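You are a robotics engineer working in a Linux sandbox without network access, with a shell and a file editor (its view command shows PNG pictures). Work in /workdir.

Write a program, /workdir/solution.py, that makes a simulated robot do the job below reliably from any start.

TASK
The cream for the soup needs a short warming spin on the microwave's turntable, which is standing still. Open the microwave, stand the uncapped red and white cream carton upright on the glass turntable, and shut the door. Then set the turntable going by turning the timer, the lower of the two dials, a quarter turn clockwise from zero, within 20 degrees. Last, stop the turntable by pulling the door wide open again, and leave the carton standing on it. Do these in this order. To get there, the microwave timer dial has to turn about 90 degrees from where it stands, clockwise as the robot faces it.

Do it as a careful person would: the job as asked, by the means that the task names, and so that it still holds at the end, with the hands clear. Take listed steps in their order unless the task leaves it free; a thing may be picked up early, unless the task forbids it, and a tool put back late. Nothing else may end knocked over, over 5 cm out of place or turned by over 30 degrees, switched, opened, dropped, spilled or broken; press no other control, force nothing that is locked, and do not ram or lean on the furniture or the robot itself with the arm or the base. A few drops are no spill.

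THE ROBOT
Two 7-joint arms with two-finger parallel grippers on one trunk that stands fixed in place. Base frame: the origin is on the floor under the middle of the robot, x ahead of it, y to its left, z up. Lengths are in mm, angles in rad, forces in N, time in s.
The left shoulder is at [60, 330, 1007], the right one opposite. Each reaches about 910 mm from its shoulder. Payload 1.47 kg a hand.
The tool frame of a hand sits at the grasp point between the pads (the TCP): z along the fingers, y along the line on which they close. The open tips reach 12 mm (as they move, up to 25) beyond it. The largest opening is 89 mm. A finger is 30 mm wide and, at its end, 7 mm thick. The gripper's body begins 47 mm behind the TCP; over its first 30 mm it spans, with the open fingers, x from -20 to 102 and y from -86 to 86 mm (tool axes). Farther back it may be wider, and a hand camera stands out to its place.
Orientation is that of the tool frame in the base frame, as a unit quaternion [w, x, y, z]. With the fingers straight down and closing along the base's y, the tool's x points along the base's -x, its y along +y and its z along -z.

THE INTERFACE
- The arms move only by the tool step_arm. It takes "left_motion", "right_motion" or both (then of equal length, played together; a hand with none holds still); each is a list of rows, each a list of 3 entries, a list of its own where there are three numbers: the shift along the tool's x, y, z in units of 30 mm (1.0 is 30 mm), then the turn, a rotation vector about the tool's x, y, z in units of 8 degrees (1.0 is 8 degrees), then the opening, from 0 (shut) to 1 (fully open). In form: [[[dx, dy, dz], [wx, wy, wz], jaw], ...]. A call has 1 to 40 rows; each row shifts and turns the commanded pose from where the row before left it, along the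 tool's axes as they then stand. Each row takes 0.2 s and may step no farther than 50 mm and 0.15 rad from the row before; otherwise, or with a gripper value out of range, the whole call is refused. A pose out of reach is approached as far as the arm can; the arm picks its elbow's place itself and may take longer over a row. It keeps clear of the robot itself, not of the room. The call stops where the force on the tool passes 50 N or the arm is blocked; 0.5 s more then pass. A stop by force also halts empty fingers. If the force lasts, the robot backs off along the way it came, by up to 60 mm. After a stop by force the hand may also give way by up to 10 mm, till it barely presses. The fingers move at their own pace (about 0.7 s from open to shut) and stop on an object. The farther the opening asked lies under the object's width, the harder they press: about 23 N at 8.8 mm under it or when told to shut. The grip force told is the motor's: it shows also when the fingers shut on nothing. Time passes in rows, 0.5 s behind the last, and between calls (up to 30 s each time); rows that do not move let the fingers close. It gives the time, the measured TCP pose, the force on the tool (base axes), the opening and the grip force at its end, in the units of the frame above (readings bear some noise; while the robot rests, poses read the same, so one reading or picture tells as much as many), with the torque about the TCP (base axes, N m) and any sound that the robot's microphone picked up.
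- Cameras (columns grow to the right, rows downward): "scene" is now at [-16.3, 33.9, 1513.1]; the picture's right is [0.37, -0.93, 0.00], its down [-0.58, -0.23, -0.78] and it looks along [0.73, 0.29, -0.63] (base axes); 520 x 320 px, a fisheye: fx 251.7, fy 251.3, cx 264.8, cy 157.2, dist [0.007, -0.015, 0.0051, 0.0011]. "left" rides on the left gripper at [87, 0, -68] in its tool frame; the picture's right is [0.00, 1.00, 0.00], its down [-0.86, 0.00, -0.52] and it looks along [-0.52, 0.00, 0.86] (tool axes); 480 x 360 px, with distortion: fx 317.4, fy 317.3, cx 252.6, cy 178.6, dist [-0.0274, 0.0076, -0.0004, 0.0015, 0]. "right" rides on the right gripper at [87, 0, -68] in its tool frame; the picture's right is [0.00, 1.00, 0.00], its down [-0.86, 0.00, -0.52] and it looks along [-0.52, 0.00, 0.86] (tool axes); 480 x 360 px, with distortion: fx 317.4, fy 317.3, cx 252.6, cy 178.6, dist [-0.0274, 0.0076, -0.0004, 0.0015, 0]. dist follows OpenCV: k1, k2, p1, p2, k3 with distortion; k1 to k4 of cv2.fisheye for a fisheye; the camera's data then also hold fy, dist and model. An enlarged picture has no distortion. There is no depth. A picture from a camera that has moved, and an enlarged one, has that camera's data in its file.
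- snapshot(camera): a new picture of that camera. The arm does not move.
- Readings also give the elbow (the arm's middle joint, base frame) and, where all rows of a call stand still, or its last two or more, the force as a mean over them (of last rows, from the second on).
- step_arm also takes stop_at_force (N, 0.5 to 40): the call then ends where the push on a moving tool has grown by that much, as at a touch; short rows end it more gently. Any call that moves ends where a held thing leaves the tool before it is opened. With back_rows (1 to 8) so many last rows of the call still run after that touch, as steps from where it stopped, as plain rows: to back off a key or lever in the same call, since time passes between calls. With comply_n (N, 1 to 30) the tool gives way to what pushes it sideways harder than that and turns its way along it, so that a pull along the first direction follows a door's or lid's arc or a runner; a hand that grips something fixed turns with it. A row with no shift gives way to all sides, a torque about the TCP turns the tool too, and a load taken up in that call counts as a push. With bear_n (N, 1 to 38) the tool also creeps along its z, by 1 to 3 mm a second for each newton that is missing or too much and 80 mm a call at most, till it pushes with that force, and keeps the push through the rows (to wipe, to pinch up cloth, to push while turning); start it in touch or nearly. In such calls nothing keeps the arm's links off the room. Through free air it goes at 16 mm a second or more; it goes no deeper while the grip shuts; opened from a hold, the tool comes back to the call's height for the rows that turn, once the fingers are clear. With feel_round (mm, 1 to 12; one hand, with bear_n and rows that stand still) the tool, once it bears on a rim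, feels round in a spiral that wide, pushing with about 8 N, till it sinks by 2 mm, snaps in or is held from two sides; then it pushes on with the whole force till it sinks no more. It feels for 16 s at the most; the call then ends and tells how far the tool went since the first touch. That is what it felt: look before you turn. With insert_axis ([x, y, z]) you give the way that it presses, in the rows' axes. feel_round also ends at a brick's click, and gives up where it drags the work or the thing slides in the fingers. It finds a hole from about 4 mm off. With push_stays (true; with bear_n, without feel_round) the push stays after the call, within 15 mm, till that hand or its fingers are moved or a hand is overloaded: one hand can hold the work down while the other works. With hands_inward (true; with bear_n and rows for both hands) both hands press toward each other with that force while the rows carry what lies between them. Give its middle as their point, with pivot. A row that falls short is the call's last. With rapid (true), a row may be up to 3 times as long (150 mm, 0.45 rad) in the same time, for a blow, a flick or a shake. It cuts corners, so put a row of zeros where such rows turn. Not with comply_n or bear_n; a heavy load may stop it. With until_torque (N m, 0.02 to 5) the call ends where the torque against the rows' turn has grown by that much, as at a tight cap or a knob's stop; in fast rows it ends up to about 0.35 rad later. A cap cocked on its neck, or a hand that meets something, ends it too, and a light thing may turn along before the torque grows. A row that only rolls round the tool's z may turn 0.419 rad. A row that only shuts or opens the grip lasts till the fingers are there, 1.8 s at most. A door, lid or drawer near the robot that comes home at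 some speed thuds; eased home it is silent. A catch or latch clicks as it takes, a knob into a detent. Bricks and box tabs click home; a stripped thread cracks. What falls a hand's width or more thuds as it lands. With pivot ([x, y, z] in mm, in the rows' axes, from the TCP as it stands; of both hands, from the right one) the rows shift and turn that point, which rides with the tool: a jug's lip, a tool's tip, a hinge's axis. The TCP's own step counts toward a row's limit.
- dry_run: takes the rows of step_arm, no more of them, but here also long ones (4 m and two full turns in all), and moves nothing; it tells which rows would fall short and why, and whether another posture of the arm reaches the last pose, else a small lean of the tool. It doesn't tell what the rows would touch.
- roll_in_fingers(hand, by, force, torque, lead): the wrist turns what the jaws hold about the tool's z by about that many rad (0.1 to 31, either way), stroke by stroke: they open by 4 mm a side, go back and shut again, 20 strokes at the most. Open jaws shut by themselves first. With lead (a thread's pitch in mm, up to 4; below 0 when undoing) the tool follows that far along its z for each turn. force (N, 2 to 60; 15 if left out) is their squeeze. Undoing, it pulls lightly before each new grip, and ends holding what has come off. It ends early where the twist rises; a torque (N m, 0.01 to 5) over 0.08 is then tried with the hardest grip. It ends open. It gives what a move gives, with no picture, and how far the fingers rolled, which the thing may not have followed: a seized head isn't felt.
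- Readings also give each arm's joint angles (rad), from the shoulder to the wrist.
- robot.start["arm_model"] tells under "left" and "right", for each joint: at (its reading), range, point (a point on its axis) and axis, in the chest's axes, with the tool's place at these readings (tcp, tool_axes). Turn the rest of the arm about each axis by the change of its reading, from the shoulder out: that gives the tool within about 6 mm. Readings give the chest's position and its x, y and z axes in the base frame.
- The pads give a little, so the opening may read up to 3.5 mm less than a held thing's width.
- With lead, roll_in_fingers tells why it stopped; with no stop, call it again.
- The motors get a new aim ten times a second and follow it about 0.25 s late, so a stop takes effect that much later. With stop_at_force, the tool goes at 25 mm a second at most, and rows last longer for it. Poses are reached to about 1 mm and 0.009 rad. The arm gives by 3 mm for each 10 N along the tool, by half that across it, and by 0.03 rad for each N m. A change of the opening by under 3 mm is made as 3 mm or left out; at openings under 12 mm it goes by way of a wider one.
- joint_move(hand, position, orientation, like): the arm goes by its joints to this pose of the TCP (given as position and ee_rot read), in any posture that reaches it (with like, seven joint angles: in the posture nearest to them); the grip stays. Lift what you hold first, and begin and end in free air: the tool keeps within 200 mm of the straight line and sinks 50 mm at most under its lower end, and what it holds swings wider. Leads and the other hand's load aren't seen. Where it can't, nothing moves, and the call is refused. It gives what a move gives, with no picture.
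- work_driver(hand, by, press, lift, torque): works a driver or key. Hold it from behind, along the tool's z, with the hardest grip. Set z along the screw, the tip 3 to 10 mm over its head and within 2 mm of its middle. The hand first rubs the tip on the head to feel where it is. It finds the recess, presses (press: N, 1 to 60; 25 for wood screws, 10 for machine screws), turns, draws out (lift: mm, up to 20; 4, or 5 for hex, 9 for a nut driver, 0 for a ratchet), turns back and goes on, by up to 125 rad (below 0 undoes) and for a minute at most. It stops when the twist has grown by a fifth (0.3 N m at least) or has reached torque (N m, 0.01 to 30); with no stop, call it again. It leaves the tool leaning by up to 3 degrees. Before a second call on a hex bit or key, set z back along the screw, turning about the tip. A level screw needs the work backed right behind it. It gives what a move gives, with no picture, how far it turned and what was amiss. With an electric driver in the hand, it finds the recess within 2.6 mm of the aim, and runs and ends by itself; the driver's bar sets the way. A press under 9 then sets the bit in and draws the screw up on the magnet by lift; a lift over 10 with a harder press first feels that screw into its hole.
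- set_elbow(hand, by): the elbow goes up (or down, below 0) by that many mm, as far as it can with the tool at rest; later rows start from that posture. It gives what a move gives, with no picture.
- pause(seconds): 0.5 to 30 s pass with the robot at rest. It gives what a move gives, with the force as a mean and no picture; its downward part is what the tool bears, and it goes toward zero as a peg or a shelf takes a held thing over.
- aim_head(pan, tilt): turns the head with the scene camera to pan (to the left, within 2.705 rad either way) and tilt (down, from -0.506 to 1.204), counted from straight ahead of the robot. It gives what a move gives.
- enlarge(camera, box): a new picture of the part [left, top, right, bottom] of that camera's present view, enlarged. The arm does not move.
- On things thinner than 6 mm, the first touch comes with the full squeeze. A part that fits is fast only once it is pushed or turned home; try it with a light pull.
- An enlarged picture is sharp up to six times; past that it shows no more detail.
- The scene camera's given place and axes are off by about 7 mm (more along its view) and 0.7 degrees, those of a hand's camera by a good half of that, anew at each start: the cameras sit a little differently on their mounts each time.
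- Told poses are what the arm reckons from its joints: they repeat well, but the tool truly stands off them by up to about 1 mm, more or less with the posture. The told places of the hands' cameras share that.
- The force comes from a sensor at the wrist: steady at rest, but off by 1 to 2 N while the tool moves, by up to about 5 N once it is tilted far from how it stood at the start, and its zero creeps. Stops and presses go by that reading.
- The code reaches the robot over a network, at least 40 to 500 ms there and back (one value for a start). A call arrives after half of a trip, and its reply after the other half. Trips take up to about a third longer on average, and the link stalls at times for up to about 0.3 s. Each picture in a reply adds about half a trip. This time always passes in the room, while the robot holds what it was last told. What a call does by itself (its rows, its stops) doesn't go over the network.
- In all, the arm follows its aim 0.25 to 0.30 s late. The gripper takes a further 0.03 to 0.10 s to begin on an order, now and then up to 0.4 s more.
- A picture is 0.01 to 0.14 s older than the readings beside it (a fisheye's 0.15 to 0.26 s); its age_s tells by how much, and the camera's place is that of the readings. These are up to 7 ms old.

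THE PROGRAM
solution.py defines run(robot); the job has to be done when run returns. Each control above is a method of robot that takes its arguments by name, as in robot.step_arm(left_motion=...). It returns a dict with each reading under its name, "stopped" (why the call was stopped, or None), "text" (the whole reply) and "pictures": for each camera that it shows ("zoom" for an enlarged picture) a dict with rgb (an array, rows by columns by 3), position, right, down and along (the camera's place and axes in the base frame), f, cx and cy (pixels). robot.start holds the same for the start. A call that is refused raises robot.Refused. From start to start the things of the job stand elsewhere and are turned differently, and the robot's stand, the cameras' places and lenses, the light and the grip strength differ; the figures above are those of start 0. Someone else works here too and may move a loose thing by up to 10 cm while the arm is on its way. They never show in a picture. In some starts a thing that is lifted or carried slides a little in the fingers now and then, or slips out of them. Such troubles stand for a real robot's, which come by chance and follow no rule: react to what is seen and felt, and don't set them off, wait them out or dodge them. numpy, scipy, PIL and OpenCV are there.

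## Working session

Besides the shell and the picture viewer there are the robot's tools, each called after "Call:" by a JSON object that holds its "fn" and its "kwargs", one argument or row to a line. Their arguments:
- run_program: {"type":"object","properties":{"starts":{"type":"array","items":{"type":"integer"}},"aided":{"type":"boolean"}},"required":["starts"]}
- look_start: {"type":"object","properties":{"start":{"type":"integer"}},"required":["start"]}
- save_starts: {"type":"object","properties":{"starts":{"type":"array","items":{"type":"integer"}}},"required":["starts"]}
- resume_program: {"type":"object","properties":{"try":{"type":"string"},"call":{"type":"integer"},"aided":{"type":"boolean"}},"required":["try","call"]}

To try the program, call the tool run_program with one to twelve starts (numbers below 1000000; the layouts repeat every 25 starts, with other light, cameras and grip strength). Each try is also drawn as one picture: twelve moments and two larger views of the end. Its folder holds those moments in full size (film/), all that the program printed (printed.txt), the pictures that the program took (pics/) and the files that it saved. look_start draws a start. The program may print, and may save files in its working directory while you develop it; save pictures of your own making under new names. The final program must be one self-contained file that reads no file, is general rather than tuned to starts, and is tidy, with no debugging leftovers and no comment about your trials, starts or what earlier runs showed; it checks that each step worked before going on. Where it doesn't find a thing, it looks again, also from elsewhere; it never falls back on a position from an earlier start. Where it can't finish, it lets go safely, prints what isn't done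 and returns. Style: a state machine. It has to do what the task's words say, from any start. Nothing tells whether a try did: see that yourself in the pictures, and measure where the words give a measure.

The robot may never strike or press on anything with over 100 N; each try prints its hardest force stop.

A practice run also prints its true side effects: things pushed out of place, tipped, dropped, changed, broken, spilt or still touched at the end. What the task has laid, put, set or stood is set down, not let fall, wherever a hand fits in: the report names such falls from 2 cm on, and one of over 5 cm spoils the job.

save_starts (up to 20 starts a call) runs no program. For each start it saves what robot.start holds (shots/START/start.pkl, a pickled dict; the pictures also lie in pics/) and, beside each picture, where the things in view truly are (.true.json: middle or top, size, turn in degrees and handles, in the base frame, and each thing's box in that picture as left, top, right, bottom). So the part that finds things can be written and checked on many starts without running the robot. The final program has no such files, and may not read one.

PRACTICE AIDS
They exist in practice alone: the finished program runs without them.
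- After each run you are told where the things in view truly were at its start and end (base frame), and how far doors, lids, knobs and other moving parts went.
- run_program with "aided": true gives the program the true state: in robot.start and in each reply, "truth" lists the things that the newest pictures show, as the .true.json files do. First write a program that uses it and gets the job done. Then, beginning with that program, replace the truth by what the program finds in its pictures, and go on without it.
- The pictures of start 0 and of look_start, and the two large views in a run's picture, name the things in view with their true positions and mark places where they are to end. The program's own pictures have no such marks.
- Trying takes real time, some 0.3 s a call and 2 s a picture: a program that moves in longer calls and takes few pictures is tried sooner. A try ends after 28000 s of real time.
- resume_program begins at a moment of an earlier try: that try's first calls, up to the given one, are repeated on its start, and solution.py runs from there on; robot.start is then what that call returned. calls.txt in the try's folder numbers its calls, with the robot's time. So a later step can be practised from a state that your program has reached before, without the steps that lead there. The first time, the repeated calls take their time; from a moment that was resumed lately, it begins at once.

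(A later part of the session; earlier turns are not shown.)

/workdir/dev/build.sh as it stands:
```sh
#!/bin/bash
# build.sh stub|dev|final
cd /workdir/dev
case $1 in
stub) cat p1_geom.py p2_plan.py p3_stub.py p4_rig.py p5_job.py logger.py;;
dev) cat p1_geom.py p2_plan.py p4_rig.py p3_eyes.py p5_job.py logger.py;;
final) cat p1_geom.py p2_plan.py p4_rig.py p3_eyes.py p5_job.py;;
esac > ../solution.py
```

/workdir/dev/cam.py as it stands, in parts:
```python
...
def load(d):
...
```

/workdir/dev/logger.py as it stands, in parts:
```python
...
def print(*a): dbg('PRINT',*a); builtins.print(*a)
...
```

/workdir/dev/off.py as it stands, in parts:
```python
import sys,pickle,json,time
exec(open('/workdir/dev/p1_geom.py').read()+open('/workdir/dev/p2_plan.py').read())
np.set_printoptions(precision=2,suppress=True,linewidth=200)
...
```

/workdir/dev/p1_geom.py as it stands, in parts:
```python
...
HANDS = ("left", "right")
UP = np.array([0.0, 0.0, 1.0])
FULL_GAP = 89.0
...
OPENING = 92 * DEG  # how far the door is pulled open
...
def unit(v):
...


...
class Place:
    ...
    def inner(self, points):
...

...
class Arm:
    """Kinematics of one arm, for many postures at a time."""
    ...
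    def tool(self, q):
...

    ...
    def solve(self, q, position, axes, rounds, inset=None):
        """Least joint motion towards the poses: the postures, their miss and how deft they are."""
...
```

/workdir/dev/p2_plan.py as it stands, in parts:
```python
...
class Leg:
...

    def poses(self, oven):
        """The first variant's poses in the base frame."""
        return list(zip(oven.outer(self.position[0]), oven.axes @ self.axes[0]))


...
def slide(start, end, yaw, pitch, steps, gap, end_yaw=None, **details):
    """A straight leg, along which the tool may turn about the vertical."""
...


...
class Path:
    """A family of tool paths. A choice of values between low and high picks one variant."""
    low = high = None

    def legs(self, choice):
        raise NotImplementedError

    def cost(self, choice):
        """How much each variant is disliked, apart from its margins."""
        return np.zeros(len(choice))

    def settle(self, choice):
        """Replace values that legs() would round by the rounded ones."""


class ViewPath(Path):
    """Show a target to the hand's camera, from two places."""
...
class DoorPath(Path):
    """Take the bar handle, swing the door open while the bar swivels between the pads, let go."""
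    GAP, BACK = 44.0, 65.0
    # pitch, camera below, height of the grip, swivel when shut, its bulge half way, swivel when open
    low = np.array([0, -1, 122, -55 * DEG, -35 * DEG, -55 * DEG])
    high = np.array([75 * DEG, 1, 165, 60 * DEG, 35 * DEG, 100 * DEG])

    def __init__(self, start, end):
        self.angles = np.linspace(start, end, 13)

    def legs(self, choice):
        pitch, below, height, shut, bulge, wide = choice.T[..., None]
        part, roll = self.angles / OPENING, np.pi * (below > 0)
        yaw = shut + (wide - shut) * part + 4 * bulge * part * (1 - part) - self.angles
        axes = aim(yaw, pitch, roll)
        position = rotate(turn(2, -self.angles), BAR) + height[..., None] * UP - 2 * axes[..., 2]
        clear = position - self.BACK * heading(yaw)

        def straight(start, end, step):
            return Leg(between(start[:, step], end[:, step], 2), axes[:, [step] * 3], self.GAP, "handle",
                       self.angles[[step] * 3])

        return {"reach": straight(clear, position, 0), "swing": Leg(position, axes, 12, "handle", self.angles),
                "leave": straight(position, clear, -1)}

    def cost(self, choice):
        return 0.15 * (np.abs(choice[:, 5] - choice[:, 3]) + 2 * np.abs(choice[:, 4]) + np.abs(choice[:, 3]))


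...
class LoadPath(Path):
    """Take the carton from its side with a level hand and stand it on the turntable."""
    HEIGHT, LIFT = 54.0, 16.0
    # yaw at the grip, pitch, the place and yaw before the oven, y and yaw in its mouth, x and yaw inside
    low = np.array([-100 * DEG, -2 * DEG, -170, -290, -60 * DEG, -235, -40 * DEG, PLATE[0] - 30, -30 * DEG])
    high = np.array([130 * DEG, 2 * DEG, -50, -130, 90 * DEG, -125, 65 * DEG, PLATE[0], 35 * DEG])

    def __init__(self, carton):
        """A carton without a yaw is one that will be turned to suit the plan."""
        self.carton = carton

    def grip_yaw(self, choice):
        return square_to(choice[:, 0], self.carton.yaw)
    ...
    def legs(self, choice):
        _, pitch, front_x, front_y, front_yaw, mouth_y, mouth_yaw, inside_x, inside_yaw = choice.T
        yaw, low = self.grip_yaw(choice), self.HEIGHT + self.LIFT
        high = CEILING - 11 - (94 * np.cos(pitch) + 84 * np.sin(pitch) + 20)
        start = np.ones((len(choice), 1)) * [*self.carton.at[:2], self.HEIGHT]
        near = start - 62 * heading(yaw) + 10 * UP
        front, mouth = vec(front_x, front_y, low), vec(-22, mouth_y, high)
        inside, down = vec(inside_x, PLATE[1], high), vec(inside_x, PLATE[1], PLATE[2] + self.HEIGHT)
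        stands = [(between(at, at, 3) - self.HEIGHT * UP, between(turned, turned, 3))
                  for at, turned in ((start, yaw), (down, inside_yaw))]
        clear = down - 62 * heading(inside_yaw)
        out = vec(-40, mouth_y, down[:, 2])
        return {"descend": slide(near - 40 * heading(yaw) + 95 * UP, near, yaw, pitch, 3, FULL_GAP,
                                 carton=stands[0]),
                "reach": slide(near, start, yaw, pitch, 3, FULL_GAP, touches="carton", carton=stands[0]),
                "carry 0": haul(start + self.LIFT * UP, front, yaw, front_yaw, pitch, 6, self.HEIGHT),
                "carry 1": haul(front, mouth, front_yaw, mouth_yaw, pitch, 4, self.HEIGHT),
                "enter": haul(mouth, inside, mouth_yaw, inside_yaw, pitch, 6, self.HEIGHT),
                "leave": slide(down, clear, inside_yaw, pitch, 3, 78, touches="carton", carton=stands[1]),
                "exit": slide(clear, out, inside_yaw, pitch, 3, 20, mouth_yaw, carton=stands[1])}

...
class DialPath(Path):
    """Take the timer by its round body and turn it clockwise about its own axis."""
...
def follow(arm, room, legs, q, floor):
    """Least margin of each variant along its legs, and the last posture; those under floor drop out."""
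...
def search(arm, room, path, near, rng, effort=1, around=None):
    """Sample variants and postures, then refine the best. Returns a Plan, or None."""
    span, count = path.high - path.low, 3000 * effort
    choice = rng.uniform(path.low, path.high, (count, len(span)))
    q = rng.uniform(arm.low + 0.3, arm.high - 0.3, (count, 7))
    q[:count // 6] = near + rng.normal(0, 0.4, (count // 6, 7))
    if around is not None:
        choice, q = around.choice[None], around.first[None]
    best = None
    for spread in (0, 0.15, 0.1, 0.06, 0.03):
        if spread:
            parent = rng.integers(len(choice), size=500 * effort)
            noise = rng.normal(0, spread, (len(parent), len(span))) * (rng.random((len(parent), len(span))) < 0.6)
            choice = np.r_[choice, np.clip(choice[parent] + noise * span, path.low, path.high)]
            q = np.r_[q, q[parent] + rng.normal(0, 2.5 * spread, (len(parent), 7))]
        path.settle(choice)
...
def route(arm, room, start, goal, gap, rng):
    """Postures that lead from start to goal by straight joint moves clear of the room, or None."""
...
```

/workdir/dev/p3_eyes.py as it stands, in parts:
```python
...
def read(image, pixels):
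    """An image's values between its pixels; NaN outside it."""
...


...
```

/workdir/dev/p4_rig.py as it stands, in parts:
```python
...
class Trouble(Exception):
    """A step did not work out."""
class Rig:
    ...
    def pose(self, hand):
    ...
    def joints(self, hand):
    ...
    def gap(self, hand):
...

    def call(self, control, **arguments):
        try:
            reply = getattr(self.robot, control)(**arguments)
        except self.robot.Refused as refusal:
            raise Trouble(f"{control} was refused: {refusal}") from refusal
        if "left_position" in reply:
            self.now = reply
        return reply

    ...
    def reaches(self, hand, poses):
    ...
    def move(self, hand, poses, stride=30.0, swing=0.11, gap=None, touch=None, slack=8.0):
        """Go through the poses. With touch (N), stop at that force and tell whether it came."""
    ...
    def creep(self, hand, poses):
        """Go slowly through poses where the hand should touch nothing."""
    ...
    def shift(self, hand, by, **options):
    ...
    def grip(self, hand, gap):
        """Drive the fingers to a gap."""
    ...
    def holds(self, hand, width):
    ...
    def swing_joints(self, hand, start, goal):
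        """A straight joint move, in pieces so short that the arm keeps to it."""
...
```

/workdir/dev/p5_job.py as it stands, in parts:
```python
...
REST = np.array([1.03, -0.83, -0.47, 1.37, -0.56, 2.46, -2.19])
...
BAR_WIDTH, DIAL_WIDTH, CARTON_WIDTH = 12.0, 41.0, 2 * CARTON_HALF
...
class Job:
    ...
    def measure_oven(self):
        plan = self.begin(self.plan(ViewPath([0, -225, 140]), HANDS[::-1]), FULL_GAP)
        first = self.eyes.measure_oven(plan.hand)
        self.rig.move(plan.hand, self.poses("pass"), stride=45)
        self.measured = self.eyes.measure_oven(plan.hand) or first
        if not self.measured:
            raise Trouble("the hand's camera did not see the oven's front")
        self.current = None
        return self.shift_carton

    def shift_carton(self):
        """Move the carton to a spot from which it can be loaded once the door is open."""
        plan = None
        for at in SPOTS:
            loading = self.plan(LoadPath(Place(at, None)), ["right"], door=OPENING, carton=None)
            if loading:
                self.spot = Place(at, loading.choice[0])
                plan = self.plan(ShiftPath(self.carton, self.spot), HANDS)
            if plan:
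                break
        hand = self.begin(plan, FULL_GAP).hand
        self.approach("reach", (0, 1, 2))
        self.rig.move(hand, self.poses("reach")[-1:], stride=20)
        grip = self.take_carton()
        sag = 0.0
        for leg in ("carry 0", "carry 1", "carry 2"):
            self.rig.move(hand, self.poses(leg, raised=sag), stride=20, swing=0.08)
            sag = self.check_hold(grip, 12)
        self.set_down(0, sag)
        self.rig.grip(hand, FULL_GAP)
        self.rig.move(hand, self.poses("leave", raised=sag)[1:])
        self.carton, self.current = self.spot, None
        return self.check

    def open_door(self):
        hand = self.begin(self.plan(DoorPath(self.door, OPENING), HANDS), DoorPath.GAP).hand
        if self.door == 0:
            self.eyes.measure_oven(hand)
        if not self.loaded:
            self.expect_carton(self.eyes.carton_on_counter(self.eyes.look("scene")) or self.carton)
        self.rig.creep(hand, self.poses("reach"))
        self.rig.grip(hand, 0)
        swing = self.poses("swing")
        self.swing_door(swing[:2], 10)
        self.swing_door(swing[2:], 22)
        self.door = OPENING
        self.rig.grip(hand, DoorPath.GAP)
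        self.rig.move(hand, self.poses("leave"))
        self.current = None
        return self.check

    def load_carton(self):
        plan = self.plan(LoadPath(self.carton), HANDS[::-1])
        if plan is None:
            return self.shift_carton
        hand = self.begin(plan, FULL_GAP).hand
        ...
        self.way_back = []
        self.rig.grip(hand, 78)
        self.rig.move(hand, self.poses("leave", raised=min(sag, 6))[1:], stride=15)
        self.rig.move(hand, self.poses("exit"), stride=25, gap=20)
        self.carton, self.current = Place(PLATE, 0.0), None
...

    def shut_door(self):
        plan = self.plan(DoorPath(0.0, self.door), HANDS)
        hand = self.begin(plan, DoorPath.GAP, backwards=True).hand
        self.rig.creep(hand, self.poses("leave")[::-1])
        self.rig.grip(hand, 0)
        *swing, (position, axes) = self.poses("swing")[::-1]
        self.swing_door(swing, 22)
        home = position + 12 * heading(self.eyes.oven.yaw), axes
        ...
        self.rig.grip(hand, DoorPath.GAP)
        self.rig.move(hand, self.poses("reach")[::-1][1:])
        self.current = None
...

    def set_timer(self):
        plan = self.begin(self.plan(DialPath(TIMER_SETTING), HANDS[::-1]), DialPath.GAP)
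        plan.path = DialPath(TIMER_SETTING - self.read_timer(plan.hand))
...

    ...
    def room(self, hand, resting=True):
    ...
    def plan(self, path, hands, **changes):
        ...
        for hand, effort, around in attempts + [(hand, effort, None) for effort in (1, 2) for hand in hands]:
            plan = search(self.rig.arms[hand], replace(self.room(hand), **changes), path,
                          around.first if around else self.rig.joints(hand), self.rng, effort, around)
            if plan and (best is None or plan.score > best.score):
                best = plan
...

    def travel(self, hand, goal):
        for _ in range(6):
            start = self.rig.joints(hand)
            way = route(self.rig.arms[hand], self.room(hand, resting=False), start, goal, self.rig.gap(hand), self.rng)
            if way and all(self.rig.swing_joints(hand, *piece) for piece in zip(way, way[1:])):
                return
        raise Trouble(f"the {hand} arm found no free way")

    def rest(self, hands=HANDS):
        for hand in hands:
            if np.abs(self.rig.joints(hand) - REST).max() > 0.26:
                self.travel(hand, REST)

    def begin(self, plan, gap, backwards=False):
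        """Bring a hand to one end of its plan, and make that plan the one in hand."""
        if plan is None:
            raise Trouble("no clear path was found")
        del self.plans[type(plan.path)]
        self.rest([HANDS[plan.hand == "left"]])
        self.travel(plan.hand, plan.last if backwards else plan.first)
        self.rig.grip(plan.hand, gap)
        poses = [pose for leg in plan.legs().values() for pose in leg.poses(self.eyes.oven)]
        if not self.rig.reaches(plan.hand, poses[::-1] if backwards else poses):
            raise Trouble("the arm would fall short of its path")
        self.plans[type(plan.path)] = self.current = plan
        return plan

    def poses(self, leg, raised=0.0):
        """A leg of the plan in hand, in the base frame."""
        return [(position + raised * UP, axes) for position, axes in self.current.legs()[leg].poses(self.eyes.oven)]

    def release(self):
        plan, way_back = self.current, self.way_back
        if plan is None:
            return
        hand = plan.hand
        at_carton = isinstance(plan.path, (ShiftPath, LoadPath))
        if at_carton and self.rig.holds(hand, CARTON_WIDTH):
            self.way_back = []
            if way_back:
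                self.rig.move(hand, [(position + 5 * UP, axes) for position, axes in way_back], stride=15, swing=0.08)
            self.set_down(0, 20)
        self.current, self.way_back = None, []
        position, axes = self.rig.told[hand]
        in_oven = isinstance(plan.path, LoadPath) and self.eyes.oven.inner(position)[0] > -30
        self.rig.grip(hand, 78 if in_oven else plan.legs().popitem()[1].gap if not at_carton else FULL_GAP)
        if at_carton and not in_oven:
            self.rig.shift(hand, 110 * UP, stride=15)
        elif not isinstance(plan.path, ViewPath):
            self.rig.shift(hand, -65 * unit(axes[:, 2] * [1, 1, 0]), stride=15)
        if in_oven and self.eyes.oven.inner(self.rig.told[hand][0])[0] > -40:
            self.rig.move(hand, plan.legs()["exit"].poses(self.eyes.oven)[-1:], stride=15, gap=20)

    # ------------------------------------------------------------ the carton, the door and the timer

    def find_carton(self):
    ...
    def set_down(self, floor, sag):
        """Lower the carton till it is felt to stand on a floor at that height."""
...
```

```bash
cd /workdir && cat > dev/jm2.py <<'E'
import pickle,glob,numpy as np,sys
sys.path.insert(0,'/workdir'); import solution as S
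np.set_printoptions(precision=2,suppress=True,linewidth=220)
for f in sorted(glob.glob('runs/009_*/log.pkl')):
    L=pickle.load(open(f,'rb'))
    prev=L['start']; arms={h:S.Arm(prev,h) for h in S.HANDS}
    print(arms['left'].low,arms['left'].high)
    for c,kw,r in L['log']:
        if c=='joint_move':
            h=kw['hand']; q0=np.array(prev[h+'_joint angles']); q1=np.array(r[h+'_joint angles']); lk=np.array(kw['like']); a=arms[h]
            P,R=a.tool(lk)
            direct=a.solve(q0[None],P,R,20)[0][0]
            P1,_=a.tool(q1)
            print(h[0],'err %.2f'%np.abs(q1-lk).max(),'direct-like %.2f'%np.abs(direct-lk).max(),'direct-got %.2f'%np.abs(direct-q1).max(),'fk %.1f'%np.linalg.norm(P1[0]-r[h+'_position']),'miss %.1f'%np.linalg.norm(P[0]-r[h+'_position']),q1-lk,direct-lk)
        if 'left_position' in r: prev=r
E
python3 dev/jm2.py | cut -c1-190 | awk 'NR<110'
```

```text
[-3.05 -2.02 -3.05 -0.05 -3.05 -1.66 -3.05] [3.05 2.06 3.05 3.16 3.05 3.11 3.05]
l err 0.02 direct-like 0.05 direct-got 0.06 fk 0.5 miss 1.7 [-0.02  0.   -0.01 -0.    0.01 -0.   -0.01] [ 0.05 -0.02  0.01 -0.01 -0.02  0.02  0.04]
r err 0.45 direct-like 0.14 direct-got 0.30 fk 0.1 miss 2.4 [-0.45  0.15 -0.    0.05  0.16 -0.16 -0.31] [-0.14  0.05 -0.01  0.02  0.05 -0.06 -0.11]
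r err 0.02 direct-like 0.44 direct-got 0.43 fk 0.7 miss 0.2 [-0.02  0.   -0.    0.    0.   -0.01 -0.01] [-0.44  0.15 -0.01  0.05  0.16 -0.15 -0.32]
r err 0.01 direct-like 0.12 direct-got 0.12 fk 0.5 miss 0.7 [-0.01  0.01 -0.   -0.    0.    0.   -0.  ] [ 0.12 -0.03 -0.03 -0.01 -0.06  0.04  0.05]
r err 0.03 direct-like 0.12 direct-got 0.15 fk 0.6 miss 0.4 [-0.03  0.01  0.02 -0.    0.01 -0.   -0.01] [ 0.12 -0.02 -0.07 -0.01 -0.06  0.04  0.04]
r err 0.02 direct-like 0.08 direct-got 0.10 fk 1.0 miss 0.8 [-0.02  0.    0.02 -0.    0.01  0.   -0.  ] [ 0.08 -0.01 -0.07 -0.   -0.04  0.02  0.02]
r err 0.03 direct-like 0.21 direct-got 0.18 fk 0.6 miss 0.5 [-0.03 -0.    0.02  0.    0.01 -0.01 -0.01] [-0.21  0.01  0.13  0.01  0.07 -0.04 -0.05]
r err 0.02 direct-like 0.08 direct-got 0.07 fk 0.2 miss 0.6 [-0.02  0.    0.    0.    0.01 -0.01 -0.01] [-0.08  0.03 -0.01  0.01  0.03 -0.03 -0.06]
l err 0.42 direct-like 0.21 direct-got 0.21 fk 0.4 miss 0.2 [-0.32  0.41 -0.35  0.04  0.42 -0.16 -0.41] [-0.17  0.2  -0.19  0.03  0.21 -0.1  -0.2 ]
l err 0.01 direct-like 0.32 direct-got 0.33 fk 0.7 miss 0.5 [ 0.   -0.01  0.01  0.   -0.01  0.    0.01] [-0.04  0.25 -0.32  0.02  0.28 -0.05 -0.22]
l err 0.00 direct-like 0.25 direct-got 0.25 fk 0.5 miss 0.5 [ 0.  0. -0.  0. -0.  0.  0.] [-0.02  0.16 -0.25  0.02  0.22 -0.07 -0.13]
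l err 0.03 direct-like 0.01 direct-got 0.02 fk 0.9 miss 0.7 [-0.03  0.03 -0.01  0.01  0.03 -0.02 -0.02] [-0.01  0.01 -0.01  0.    0.01 -0.01 -0.01]
l err 0.03 direct-like 0.04 direct-got 0.07 fk 0.4 miss 0.9 [-0.03  0.03 -0.01  0.    0.03 -0.02 -0.03] [ 0.04 -0.03  0.01 -0.   -0.03  0.02  0.03]
l err 0.01 direct-like 0.19 direct-got 0.21 fk 0.3 miss 0.3 [-0.01  0.   -0.   -0.    0.01 -0.   -0.01] [ 0.19 -0.07  0.04 -0.03 -0.07  0.09  0.16]
l err 0.05 direct-like 0.19 direct-got 0.13 fk 0.5 miss 0.1 [-0.05  0.01  0.01  0.01  0.02 -0.02 -0.02] [-0.19  0.05  0.05  0.01  0.08 -0.06 -0.09]
l err 0.06 direct-like 0.17 direct-got 0.11 fk 0.5 miss 0.4 [-0.06  0.02  0.03 -0.    0.03 -0.01 -0.02] [-0.17  0.03  0.09  0.01  0.07 -0.04 -0.05]
l err 0.10 direct-like 0.13 direct-got 0.03 fk 0.8 miss 0.4 [-0.1   0.01  0.07 -0.    0.03 -0.01 -0.02] [-0.13  0.01  0.1   0.    0.03 -0.02 -0.02]
l err 0.15 direct-like 0.13 direct-got 0.02 fk 0.5 miss 0.5 [-0.15  0.01  0.15 -0.    0.01 -0.   -0.01] [-0.13  0.    0.13  0.    0.01 -0.   -0.  ]
l err 0.05 direct-like 0.17 direct-got 0.12 fk 0.3 miss 0.5 [-0.04 -0.    0.05 -0.   -0.01  0.    0.01] [-0.15 -0.01  0.17 -0.   -0.03  0.01  0.02]
l err 0.39 direct-like 0.22 direct-got 0.62 fk 0.2 miss 0.3 [-0.39  0.3  -0.07  0.04  0.23 -0.17 -0.36] [ 0.22 -0.16  0.1  -0.03 -0.11  0.13  0.2 ]
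l err 0.02 direct-like 0.17 direct-got 0.15 fk 0.3 miss 1.0 [-0.02  0.    0.    0.01  0.01 -0.01 -0.01] [-0.17  0.06 -0.02  0.02  0.06 -0.07 -0.13]
r err 0.05 direct-like 0.28 direct-got 0.23 fk 0.6 miss 0.2 [-0.05  0.01  0.01  0.01  0.01 -0.02 -0.03] [-0.28  0.05  0.06  0.02  0.1  -0.11 -0.14]
r err 0.06 direct-like 0.22 direct-got 0.16 fk 0.2 miss 0.6 [-0.06  0.01  0.03  0.    0.02 -0.02 -0.02] [-0.22  0.01  0.09  0.02  0.08 -0.09 -0.08]
r err 0.02 direct-like 0.14 direct-got 0.17 fk 0.7 miss 0.6 [ 0.02 -0.   -0.01 -0.   -0.01  0.01  0.01] [-0.14 -0.    0.08  0.01  0.04 -0.06 -0.03]
r err 0.01 direct-like 0.01 direct-got 0.01 fk 0.4 miss 0.6 [ 0.    0.   -0.   -0.   -0.    0.01  0.  ] [ 0.01  0.   -0.01 -0.   -0.    0.    0.  ]
r err 0.01 direct-like 0.04 direct-got 0.05 fk 0.5 miss 0.4 [-0.01 -0.    0.01  0.    0.   -0.    0.  ] [ 0.04  0.   -0.03 -0.   -0.01  0.01  0.  ]
r err 0.05 direct-like 0.05 direct-got 0.01 fk 0.6 miss 1.0 [ 0.05  0.01 -0.04  0.   -0.01  0.02  0.  ] [ 0.05  0.01 -0.05 -0.   -0.01  0.02  0.  ]
r err 0.06 direct-like 0.07 direct-got 0.01 fk 0.2 miss 0.7 [-0.05  0.    0.06  0.   -0.01  0.01 -0.  ] [-0.06  0.    0.07  0.   -0.02  0.02 -0.  ]
r err 0.09 direct-like 0.17 direct-got 0.08 fk 0.7 miss 1.0 [-0.09 -0.    0.09  0.01 -0.01  0.01  0.  ] [-0.16  0.    0.17 -0.   -0.02  0.01  0.  ]
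r err 0.03 direct-like 0.22 direct-got 0.19 fk 1.1 miss 0.5 [-0.03 -0.    0.02  0.01  0.   -0.    0.  ] [-0.22  0.    0.19  0.    0.03 -0.03 -0.01]
r err 0.10 direct-like 0.11 direct-got 0.01 fk 0.2 miss 0.3 [-0.1   0.01  0.06  0.    0.03 -0.03 -0.02] [-0.11  0.01  0.06  0.    0.03 -0.03 -0.02]
r err 0.03 direct-like 0.07 direct-got 0.04 fk 0.5 miss 0.6 [-0.03  0.    0.01  0.01  0.01 -0.01 -0.01] [-0.07  0.01  0.02  0.01  0.03 -0.03 -0.03]
r err 0.01 direct-like 0.11 direct-got 0.13 fk 0.4 miss 0.6 [-0.01  0.   -0.   -0.    0.01 -0.   -0.01] [ 0.11 -0.04  0.02 -0.02 -0.04  0.05  0.09]
l err 0.36 direct-like 0.19 direct-got 0.17 fk 0.6 miss 0.2 [-0.36  0.28 -0.07  0.03  0.21 -0.15 -0.33] [-0.19  0.14 -0.05  0.02  0.11 -0.09 -0.17]
l err 0.10 direct-like 0.29 direct-got 0.19 fk 0.7 miss 0.6 [-0.1   0.1  -0.02  0.01  0.08 -0.04 -0.1 ] [-0.28  0.29 -0.03  0.02  0.21 -0.1  -0.29]
l err 0.42 direct-like 0.43 direct-got 0.01 fk 0.7 miss 0.5 [-0.31  0.42 -0.07  0.03  0.3  -0.15 -0.38] [-0.31  0.43 -0.07  0.03  0.3  -0.15 -0.39]
l err 0.42 direct-like 0.42 direct-got 0.00 fk 0.6 miss 0.0 [-0.31  0.42 -0.07  0.03  0.3  -0.15 -0.39] [-0.31  0.42 -0.07  0.03  0.3  -0.15 -0.39]
l err 0.42 direct-like 0.42 direct-got 0.00 fk 0.6 miss 0.0 [-0.31  0.42 -0.07  0.03  0.3  -0.15 -0.39] [-0.31  0.42 -0.07  0.03  0.3  -0.15 -0.39]
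l err 0.42 direct-like 0.42 direct-got 0.00 fk 0.6 miss 0.0 [-0.31  0.42 -0.07  0.03  0.3  -0.15 -0.39] [-0.31  0.42 -0.07  0.03  0.3  -0.15 -0.39]
l err 0.42 direct-like 0.42 direct-got 0.00 fk 0.6 miss 0.0 [-0.31  0.42 -0.07  0.03  0.3  -0.15 -0.39] [-0.31  0.42 -0.07  0.03  0.3  -0.15 -0.39]
l err 0.02 direct-like 0.11 direct-got 0.13 fk 0.3 miss 0.5 [-0.02  0.01 -0.    0.    0.01 -0.01 -0.01] [ 0.11 -0.08  0.02 -0.01 -0.06  0.05  0.1 ]
l err 0.01 direct-like 0.04 direct-got 0.05 fk 0.9 miss 1.5 [-0.01  0.   -0.   -0.01  0.01 -0.   -0.  ] [ 0.04 -0.01  0.01 -0.   -0.01  0.02  0.03]
l err 0.19 direct-like 0.16 direct-got 0.03 fk 0.5 miss 0.4 [-0.19  0.15 -0.05  0.02  0.11 -0.09 -0.18] [-0.16  0.12 -0.05  0.02  0.09 -0.08 -0.15]
l err 0.33 direct-like 0.44 direct-got 0.11 fk 0.7 miss 0.9 [-0.22  0.33 -0.06  0.03  0.22 -0.12 -0.29] [-0.29  0.44 -0.07  0.03  0.31 -0.14 -0.4 ]
l err 0.33 direct-like 0.33 direct-got 0.00 fk 0.3 miss 0.7 [-0.22  0.33 -0.06  0.03  0.22 -0.12 -0.29] [-0.22  0.33 -0.06  0.02  0.22 -0.12 -0.29]
l err 0.33 direct-like 0.33 direct-got 0.00 fk 0.3 miss 0.8 [-0.22  0.33 -0.06  0.03  0.22 -0.12 -0.29] [-0.22  0.33 -0.06  0.02  0.22 -0.12 -0.29]
l err 0.33 direct-like 0.33 direct-got 0.00 fk 0.3 miss 0.8 [-0.22  0.33 -0.06  0.03  0.22 -0.12 -0.29] [-0.22  0.33 -0.06  0.02  0.22 -0.12 -0.29]
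l err 0.33 direct-like 0.33 direct-got 0.00 fk 0.3 miss 0.8 [-0.22  0.33 -0.06  0.03  0.22 -0.12 -0.29] [-0.22  0.33 -0.06  0.02  0.22 -0.12 -0.29]
l err 0.33 direct-like 0.33 direct-got 0.00 fk 0.4 miss 0.7 [-0.22  0.33 -0.06  0.03  0.22 -0.12 -0.29] [-0.22  0.33 -0.06  0.02  0.22 -0.12 -0.29]
l err 0.05 direct-like 0.12 direct-got 0.17 fk 0.7 miss 0.7 [-0.05  0.04 -0.01  0.01  0.03 -0.02 -0.05] [ 0.12 -0.09  0.03 -0.01 -0.07  0.05  0.11]
l err 0.02 direct-like 0.02 direct-got 0.04 fk 0.4 miss 0.8 [-0.02  0.01  0.    0.    0.01 -0.01 -0.02] [ 0.02 -0.01  0.   -0.   -0.01  0.01  0.02]
l err 0.02 direct-like 0.00 direct-got 0.02 fk 0.3 miss 0.4 [-0.02  0.02 -0.   -0.    0.01 -0.   -0.02] [ 0. -0.  0. -0. -0.  0.  0.]
l err 0.01 direct-like 0.09 direct-got 0.08 fk 0.4 miss 0.7 [-0.01  0.01  0.    0.    0.01 -0.   -0.01] [-0.07  0.09  0.    0.    0.07 -0.01 -0.08]
l err 0.19 direct-like 0.24 direct-got 0.05 fk 0.7 miss 0.4 [-0.19 -0.01  0.18  0.01  0.01 -0.01 -0.01] [-0.24 -0.01  0.23  0.    0.01 -0.01 -0.01]
l err 0.02 direct-like 0.40 direct-got 0.38 fk 0.6 miss 0.3 [-0.02 -0.    0.02  0.    0.01 -0.   -0.  ] [-0.4  -0.04  0.31  0.01  0.11 -0.07 -0.07]
l err 0.01 direct-like 0.18 direct-got 0.17 fk 0.4 miss 0.4 [-0.01  0.    0.   -0.    0.01 -0.   -0.  ] [-0.18 -0.    0.1   0.01  0.07 -0.04 -0.05]
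l err 0.03 direct-like 0.09 direct-got 0.06 fk 0.3 miss 0.2 [-0.03  0.01  0.01  0.    0.02 -0.01 -0.01] [-0.09  0.01  0.02  0.01  0.04 -0.03 -0.04]
l err 0.00 direct-like 0.01 direct-got 0.01 fk 0.1 miss 0.7 [ 0. -0.  0.  0.  0. -0.  0.] [-0.01  0.   -0.    0.    0.   -0.   -0.01]
r err 0.03 direct-like 0.07 direct-got 0.10 fk 0.4 miss 0.9 [-0.03  0.01  0.02 -0.    0.01 -0.   -0.  ] [ 0.07 -0.01 -0.05 -0.   -0.02  0.02  0.01]
r err 0.03 direct-like 0.08 direct-got 0.11 fk 1.0 miss 0.4 [-0.03 -0.    0.03  0.   -0.01  0.   -0.  ] [ 0.07  0.   -0.08 -0.    0.01 -0.01  0.  ]
r err 0.05 direct-like 0.17 direct-got 0.12 fk 0.4 miss 0.7 [-0.05  0.    0.03 -0.    0.01 -0.03 -0.  ] [-0.17  0.01  0.11 -0.    0.04 -0.08  0.01]
r err 0.00 direct-like 0.18 direct-got 0.18 fk 1.0 miss 1.3 [-0.  0. -0. -0.  0. -0. -0.] [-0.18  0.    0.04  0.01  0.12 -0.12 -0.04]
r err 0.58 direct-like 0.05 direct-got 0.62 fk 0.2 miss 0.6 [ 0.58  0.09  0.2  -0.05 -0.43  0.43  0.21] [-0.05 -0.   -0.02  0.    0.04 -0.03 -0.02]
r err 0.02 direct-like 0.25 direct-got 0.27 fk 0.5 miss 0.7 [-0.02  0.   -0.    0.    0.01 -0.01 -0.01] [ 0.25 -0.01  0.06 -0.03 -0.14  0.16  0.12]
r err 0.01 direct-like 0.28 direct-got 0.29 fk 0.3 miss 0.4 [-0.01  0.    0.    0.    0.   -0.01 -0.01] [ 0.28 -0.09  0.06 -0.04 -0.09  0.13  0.23]
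l err 0.01 direct-like 0.13 direct-got 0.13 fk 0.4 miss 0.8 [-0.01  0.01  0.   -0.    0.    0.   -0.  ] [-0.13  0.02  0.03  0.01  0.06 -0.04 -0.06]
l err 0.02 direct-like 0.02 direct-got 0.00 fk 0.6 miss 0.6 [-0.02  0.    0.01 -0.    0.01 -0.   -0.01] [-0.02  0.    0.01  0.    0.01 -0.01 -0.01]
l err 0.02 direct-like 0.03 direct-got 0.01 fk 0.6 miss 0.2 [ 0.02  0.   -0.02 -0.   -0.    0.01  0.  ] [ 0.03  0.   -0.03 -0.   -0.01  0.01  0.  ]
l err 0.11 direct-like 0.12 direct-got 0.01 fk 1.3 miss 0.5 [ 0.11  0.   -0.11  0.   -0.    0.    0.  ] [ 0.12  0.   -0.12 -0.   -0.01  0.    0.  ]
l err 0.03 direct-like 0.25 direct-got 0.22 fk 1.0 miss 1.1 [ 0.03  0.   -0.03 -0.    0.    0.   -0.  ] [ 0.23 -0.01 -0.25  0.    0.04 -0.02 -0.02]
l err 0.03 direct-like 0.13 direct-got 0.16 fk 0.3 miss 0.7 [-0.03  0.02 -0.    0.    0.02 -0.01 -0.02] [ 0.13 -0.1   0.03 -0.01 -0.07  0.06  0.12]
l err 0.01 direct-like 0.06 direct-got 0.07 fk 0.1 miss 0.9 [-0.01  0.   -0.   -0.    0.01 -0.01 -0.01] [ 0.06 -0.02  0.01 -0.01 -0.02  0.03  0.05]
[-3.05 -2.02 -3.05 -0.05 -3.05 -1.66 -3.05] [3.05 2.06 3.05 3.16 3.05 3.11 3.05]
l err 0.01 direct-like 0.26 direct-got 0.25 fk 0.5 miss 1.3 [-0.01 -0.01  0.    0.01  0.01 -0.01 -0.  ] [-0.26  0.    0.15  0.01  0.06 -0.02 -0.06]
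l err 0.02 direct-like 0.15 direct-got 0.13 fk 0.5 miss 0.5 [-0.02  0.   -0.    0.    0.01 -0.01 -0.01] [-0.15  0.05 -0.02  0.02  0.05 -0.06 -0.11]
r err 0.01 direct-like 0.16 direct-got 0.17 fk 0.4 miss 0.7 [ 0.01 -0.   -0.01 -0.    0.    0.    0.01] [-0.16 -0.02  0.09 -0.    0.04  0.   -0.05]
r err 0.01 direct-like 0.12 direct-got 0.13 fk 0.5 miss 0.6 [ 0.   -0.01 -0.    0.01 -0.   -0.01 -0.  ] [-0.12 -0.01  0.07  0.    0.03 -0.   -0.05]
r err 0.01 direct-like 0.12 direct-got 0.11 fk 0.3 miss 0.3 [-0.01  0.    0.   -0.   -0.    0.   -0.  ] [-0.12 -0.    0.06  0.    0.03 -0.01 -0.05]
r err 0.03 direct-like 0.10 direct-got 0.07 fk 0.6 miss 0.2 [-0.03 -0.    0.01  0.    0.   -0.01 -0.01] [-0.1   0.01  0.04  0.    0.02 -0.01 -0.05]
r err 0.04 direct-like 0.09 direct-got 0.05 fk 0.4 miss 0.3 [-0.04  0.    0.01  0.    0.01 -0.01 -0.03] [-0.09  0.01  0.03  0.01  0.02 -0.02 -0.05]
r err 0.03 direct-like 0.07 direct-got 0.04 fk 0.5 miss 0.4 [-0.03  0.01  0.01  0.    0.01 -0.01 -0.02] [-0.07  0.02  0.02  0.01  0.02 -0.02 -0.04]
r err 0.02 direct-like 0.06 direct-got 0.04 fk 0.8 miss 0.6 [-0.02  0.    0.    0.    0.01 -0.01 -0.01] [-0.06  0.02 -0.01  0.01  0.02 -0.03 -0.05]
r err 0.00 direct-like 0.18 direct-got 0.18 fk 0.3 miss 0.3 [ 0.  0. -0. -0. -0.  0.  0.] [-0.18  0.03  0.04  0.02  0.05 -0.08 -0.1 ]
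r err 0.05 direct-like 0.08 direct-got 0.02 fk 0.4 miss 0.4 [-0.05  0.01  0.03  0.    0.01 -0.03 -0.02] [-0.08  0.    0.04  0.01  0.02 -0.04 -0.04]
r err 0.00 direct-like 0.02 direct-got 0.02 fk 0.7 miss 0.5 [ 0. -0.  0.  0.  0.  0. -0.] [ 0.02 -0.    0.   -0.   -0.    0.01  0.01]
r err 0.02 direct-like 0.09 direct-got 0.11 fk 0.8 miss 0.3 [-0.02  0.    0.    0.    0.01 -0.01 -0.01] [ 0.09 -0.03  0.02 -0.01 -0.03  0.04  0.07]
l err 0.01 direct-like 0.32 direct-got 0.33 fk 0.6 miss 0.2 [-0.01  0.    0.01  0.    0.    0.   -0.01] [ 0.32 -0.08 -0.14  0.   -0.11 -0.01  0.14]
l err 0.01 direct-like 0.17 direct-got 0.17 fk 0.9 miss 0.3 [-0.    0.    0.   -0.01 -0.    0.01 -0.  ] [ 0.17  0.   -0.17 -0.    0.    0.   -0.  ]
l err 0.04 direct-like 0.02 direct-got 0.06 fk 1.2 miss 0.6 [-0.03 -0.    0.04 -0.01 -0.01 -0.    0.  ] [ 0.02  0.   -0.02 -0.    0.01  0.01 -0.  ]
l err 0.03 direct-like 0.04 direct-got 0.07 fk 0.4 miss 0.6 [-0.02 -0.    0.03  0.01 -0.   -0.01  0.01] [ 0.04  0.   -0.04 -0.    0.01  0.   -0.  ]
l err 0.02 direct-like 0.00 direct-got 0.01 fk 0.9 miss 0.3 [-0.02 -0.    0.01  0.    0.   -0.   -0.  ] [-0.  0.  0. -0.  0.  0. -0.]
l err 0.02 direct-like 0.04 direct-got 0.02 fk 0.5 miss 0.8 [-0.02  0.    0.    0.    0.01 -0.01 -0.01] [-0.04  0.01 -0.    0.    0.01 -0.02 -0.03]
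r err 0.03 direct-like 0.12 direct-got 0.15 fk 0.5 miss 0.4 [-0.03  0.01 -0.    0.    0.01 -0.02 -0.02] [ 0.12 -0.05  0.02 -0.01 -0.05  0.09  0.08]
r err 0.08 direct-like 0.12 direct-got 0.20 fk 0.5 miss 0.9 [-0.08  0.04  0.    0.    0.04 -0.07 -0.03] [ 0.12 -0.04  0.   -0.01 -0.05  0.11  0.05]
r err 0.01 direct-like 0.26 direct-got 0.27 fk 0.3 miss 0.8 [ 0.01 -0.   -0.01  0.    0.   -0.   -0.01] [-0.15  0.05  0.26 -0.   -0.07  0.01  0.08]
r err 0.07 direct-like 0.16 direct-got 0.09 fk 0.3 miss 1.5 [-0.06  0.    0.07 -0.01 -0.01  0.    0.  ] [-0.16 -0.    0.15 -0.    0.    0.   -0.01]
r err 0.00 direct-like 0.41 direct-got 0.41 fk 0.3 miss 0.9 [ 0.  0.  0. -0. -0.  0.  0.] [-0.41 -0.05  0.21 -0.    0.07  0.01 -0.16]
r err 0.01 direct-like 0.19 direct-got 0.18 fk 0.9 miss 0.4 [-0.01  0.   -0.   -0.    0.01 -0.   -0.  ] [-0.19  0.01  0.05  0.01  0.04 -0.02 -0.11]
r err 0.02 direct-like 0.05 direct-got 0.03 fk 0.3 miss 0.9 [-0.02  0.01 -0.01  0.    0.01 -0.01 -0.02] [-0.05  0.02 -0.01  0.01  0.02 -0.02 -0.04]
r err 0.01 direct-like 0.33 direct-got 0.34 fk 0.8 miss 0.4 [-0.01  0.01 -0.    0.    0.01 -0.   -0.  ] [ 0.33 -0.28  0.22 -0.05 -0.31  0.18  0.31]
r err 0.05 direct-like 0.44 direct-got 0.40 fk 0.7 miss 0.8 [ 0.   -0.04  0.05 -0.   -0.05  0.01  0.03] [ 0.12 -0.34  0.4  -0.03 -0.44  0.12  0.27]
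r err 0.12 direct-like 0.44 direct-got 0.33 fk 0.3 miss 1.0 [-0.08 -0.05  0.12 -0.   -0.03 -0.01  0.05] [-0.24 -0.27  0.44  0.01 -0.17 -0.04  0.26]
r err 0.14 direct-like 0.64 direct-got 0.50 fk 0.1 miss 0.6 [-0.13 -0.01  0.14  0.01 -0.   -0.02  0.03] [-0.57 -0.14  0.64  0.03 -0.04 -0.11  0.19]
r err 0.04 direct-like 0.10 direct-got 0.06 fk 0.3 miss 0.8 [-0.04  0.03  0.04 -0.    0.01  0.03 -0.01] [-0.1   0.07  0.09 -0.01  0.02  0.07 -0.03]
r err 0.04 direct-like 0.12 direct-got 0.08 fk 0.3 miss 0.4 [-0.04  0.04  0.04 -0.    0.    0.02 -0.03] [-0.11  0.08  0.12 -0.01  0.01  0.04 -0.07]
r err 0.03 direct-like 0.22 direct-got 0.20 fk 0.9 miss 0.4 [ 0.02  0.03 -0.02 -0.    0.    0.01 -0.03] [ 0.22 -0.02 -0.22  0.    0.   -0.01  0.02]
r err 0.56 direct-like 0.08 direct-got 0.49 fk 0.7 miss 1.0 [-0.56  0.12  0.56 -0.02 -0.02  0.08 -0.11] [-0.08  0.07  0.08 -0.01 -0.01  0.04 -0.06]
r err 0.01 direct-like 0.46 direct-got 0.45 fk 0.3 miss 0.5 [ 0.01 -0.   -0.01  0.    0.   -0.    0.01] [ 0.46 -0.21 -0.32  0.04  0.01 -0.17  0.26]
```

```bash
cd /workdir && python3 - <<'E'
import re
def sub(f,a,b,n=1):
    s=open(f).read(); assert s.count(a)>=1,(f,a); 
    if n==1: assert s.count(a)==1,(f,a,s.count(a))
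    open(f,'w').write(s.replace(a,b))
P='dev/p2_plan.py'; J='dev/p5_job.py'; R='dev/p4_rig.py'
sub(P,'''    low = high = None

''','''    low = high = None
    GAP = FULL_GAP      # the opening of the fingers on their way in and out

''')
sub(P,'"""Take the bar handle, swing the door open while the bar swivels between the pads, let go."""','"""Take the bar handle, swing the door while the bar swivels between the pads, let go."""')
sub(P,'''    HEIGHT, LIFT = 54.0, 16.0
''','''    HEIGHT, LIFT = 54.0, 16.0
    INNER_GAP, SLIM_GAP = 78.0, 20.0    # the openings for letting go in the oven and for leaving it
''')
sub(P,'''                "leave": slide(down, clear, inside_yaw, pitch, 3, 78, touches="carton", carton=stands[1]),
                "exit": slide(clear, out, inside_yaw, pitch, 3, 20, mouth_yaw, carton=stands[1])}''',
'''                "leave": slide(down, clear, inside_yaw, pitch, 3, self.INNER_GAP, touches="carton", carton=stands[1]),
                "exit": slide(clear, out, inside_yaw, pitch, 3, self.SLIM_GAP, mouth_yaw, carton=stands[1])}''')
sub(P,'choice, q = around.choice[None], around.first[None]','choice, q = np.array([around.choice] * 2), np.array([around.first, around.last])')
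sub(J,'plan = self.begin(self.plan(ViewPath([0, -225, 140]), HANDS[::-1]), FULL_GAP)','plan = self.begin(self.plan(ViewPath([0, -225, 140]), HANDS[::-1]))')
sub(J,'self.begin(plan, FULL_GAP)','self.begin(plan)',0)
sub(J,'self.begin(self.plan(DoorPath(self.door, OPENING), HANDS), DoorPath.GAP)','self.begin(self.plan(DoorPath(self.door, OPENING), HANDS))')
sub(J,'HANDS[::-1]), DialPath.GAP)','HANDS[::-1]))')
sub(J,'''        plan = self.plan(DoorPath(0.0, self.door), HANDS)
        hand = self.begin(plan, DoorPath.GAP, backwards=True).hand
        self.rig.creep(hand, self.poses("leave")[::-1])
        self.rig.grip(hand, 0)
        *swing, (position, axes) = self.poses("swing")[::-1]
''','''        hand = self.begin(self.plan(DoorPath(self.door, 0.0), HANDS)).hand
        self.rig.creep(hand, self.poses("reach"))
        self.rig.grip(hand, 0)
        *swing, (position, axes) = self.poses("swing")
''')
sub(J,'self.rig.move(hand, self.poses("reach")[::-1][1:])','self.rig.move(hand, self.poses("leave")[1:])')
sub(J,'self.rig.grip(hand, 78)\n','self.rig.grip(hand, LoadPath.INNER_GAP)\n')
sub(J,'self.rig.move(hand, self.poses("exit"), stride=25, gap=20)','self.rig.move(hand, self.poses("exit"), stride=25, gap=LoadPath.SLIM_GAP)')
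sub(J,'''            plan = search(self.rig.arms[hand], replace(self.room(hand), **changes), path,
                          around.first if around else self.rig.joints(hand), self.rng, effort, around)
''','''            plan = search(self.rig.arms[hand], replace(self.room(hand), **changes), path, self.rig.joints(hand),
                          self.rng, effort, around)
''')
s=open(J).read()
a=s.index('    def travel('); b=s.index('    def poses(')
s=s[:a]+'''    def travel(self, hand, goal):
        """Take an arm to a posture. Where it keeps choosing another one for the same pose, that has to do."""
        rig = self.rig
        for attempt in range(8):
            way = route(rig.arms[hand], self.room(hand, resting=False), rig.joints(hand), goal, rig.gap(hand), self.rng)
            if way and all(rig.swing_joints(hand, *piece) for piece in zip(way, way[1:])):
                return
            if attempt and rig.stands_at(hand, goal):
                return
        raise Trouble(f"the {hand} arm found no free way")

    def rest(self, hands=HANDS):
        for hand in hands:
            if not self.rig.stands_at(hand, REST):
                self.travel(hand, REST)

    def begin(self, plan):
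        """Bring a hand to the start of its plan, and make that plan the one in hand."""
        if plan is None:
            raise Trouble("no clear path was found")
        hand, legs = plan.hand, plan.legs()
        del self.plans[type(plan.path)]
        self.rest([HANDS[hand == "left"]])
        self.travel(hand, plan.first)
        (margin,), _ = follow(plan.arm, self.room(hand), legs, self.rig.joints(hand)[None], 0)
        if margin < min(0.7 * plan.margin, 0.6):
            raise Trouble("the posture that the arm has taken leaves too little room")
        if not self.rig.reaches(hand, [pose for leg in legs.values() for pose in leg.poses(self.eyes.oven)]):
            raise Trouble("the arm would fall short of its path")
        self.rig.grip(hand, plan.path.GAP)
        self.plans[type(plan.path)] = self.current = plan
        return plan

'''+s[b:]
a=s.index('    def release('); b=s.index('    # ------------------------------------------------------------ the carton, the door')
s=s[:a]+'''    def release(self):
        """Break off the plan in hand: stand a held carton on the counter, open the fingers, draw back."""
        plan, way_back, rig = self.current, self.way_back, self.rig
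        if plan is None:
            return
        self.way_back = []
        hand, at_carton = plan.hand, isinstance(plan.path, (ShiftPath, LoadPath))
        if at_carton and rig.holds(hand, CARTON_WIDTH):
            if way_back:
                rig.move(hand, [(position + 5 * UP, axes) for position, axes in way_back], stride=15, swing=0.08)
            self.set_down(0, 20)
        self.current = None
        position, axes = rig.told[hand]
        back = -65 * unit(axes[:, 2] * [1, 1, 0])
        if isinstance(plan.path, LoadPath) and self.eyes.oven.inner(position)[0] > -30:
            rig.grip(hand, LoadPath.INNER_GAP)
            rig.shift(hand, back, stride=15)
            if self.eyes.oven.inner(position + back)[0] > -40:
                rig.move(hand, plan.legs()["exit"].poses(self.eyes.oven)[-1:], stride=15, gap=LoadPath.SLIM_GAP)
        else:
            rig.grip(hand, plan.path.GAP)
            rig.shift(hand, 110 * UP if at_carton else back, stride=15)

'''+s[b:]
s=s.replace('''        plan = self.begin(self.plan(ViewPath([0, -225, 140]), HANDS[::-1]))
        first''','''        plan = self.begin(self.plan(ViewPath([0, -225, 140]), HANDS[::-1]))
        first''')
open(J,'w').write(s)
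sub(R,'''    def call(self''','''    def stands_at(self, hand, q):
        """Whether the tool has the pose of a posture, in that posture or one close to it."""
        (position,), _ = self.arms[hand].tool(q)
        return np.linalg.norm(self.pose(hand)[0] - position) < 6 and np.abs(self.joints(hand) - q).max() < 0.6

    def call(self''')
E
dev/build.sh dev && python3 -c "import solution"
```

```text
(no output)
```

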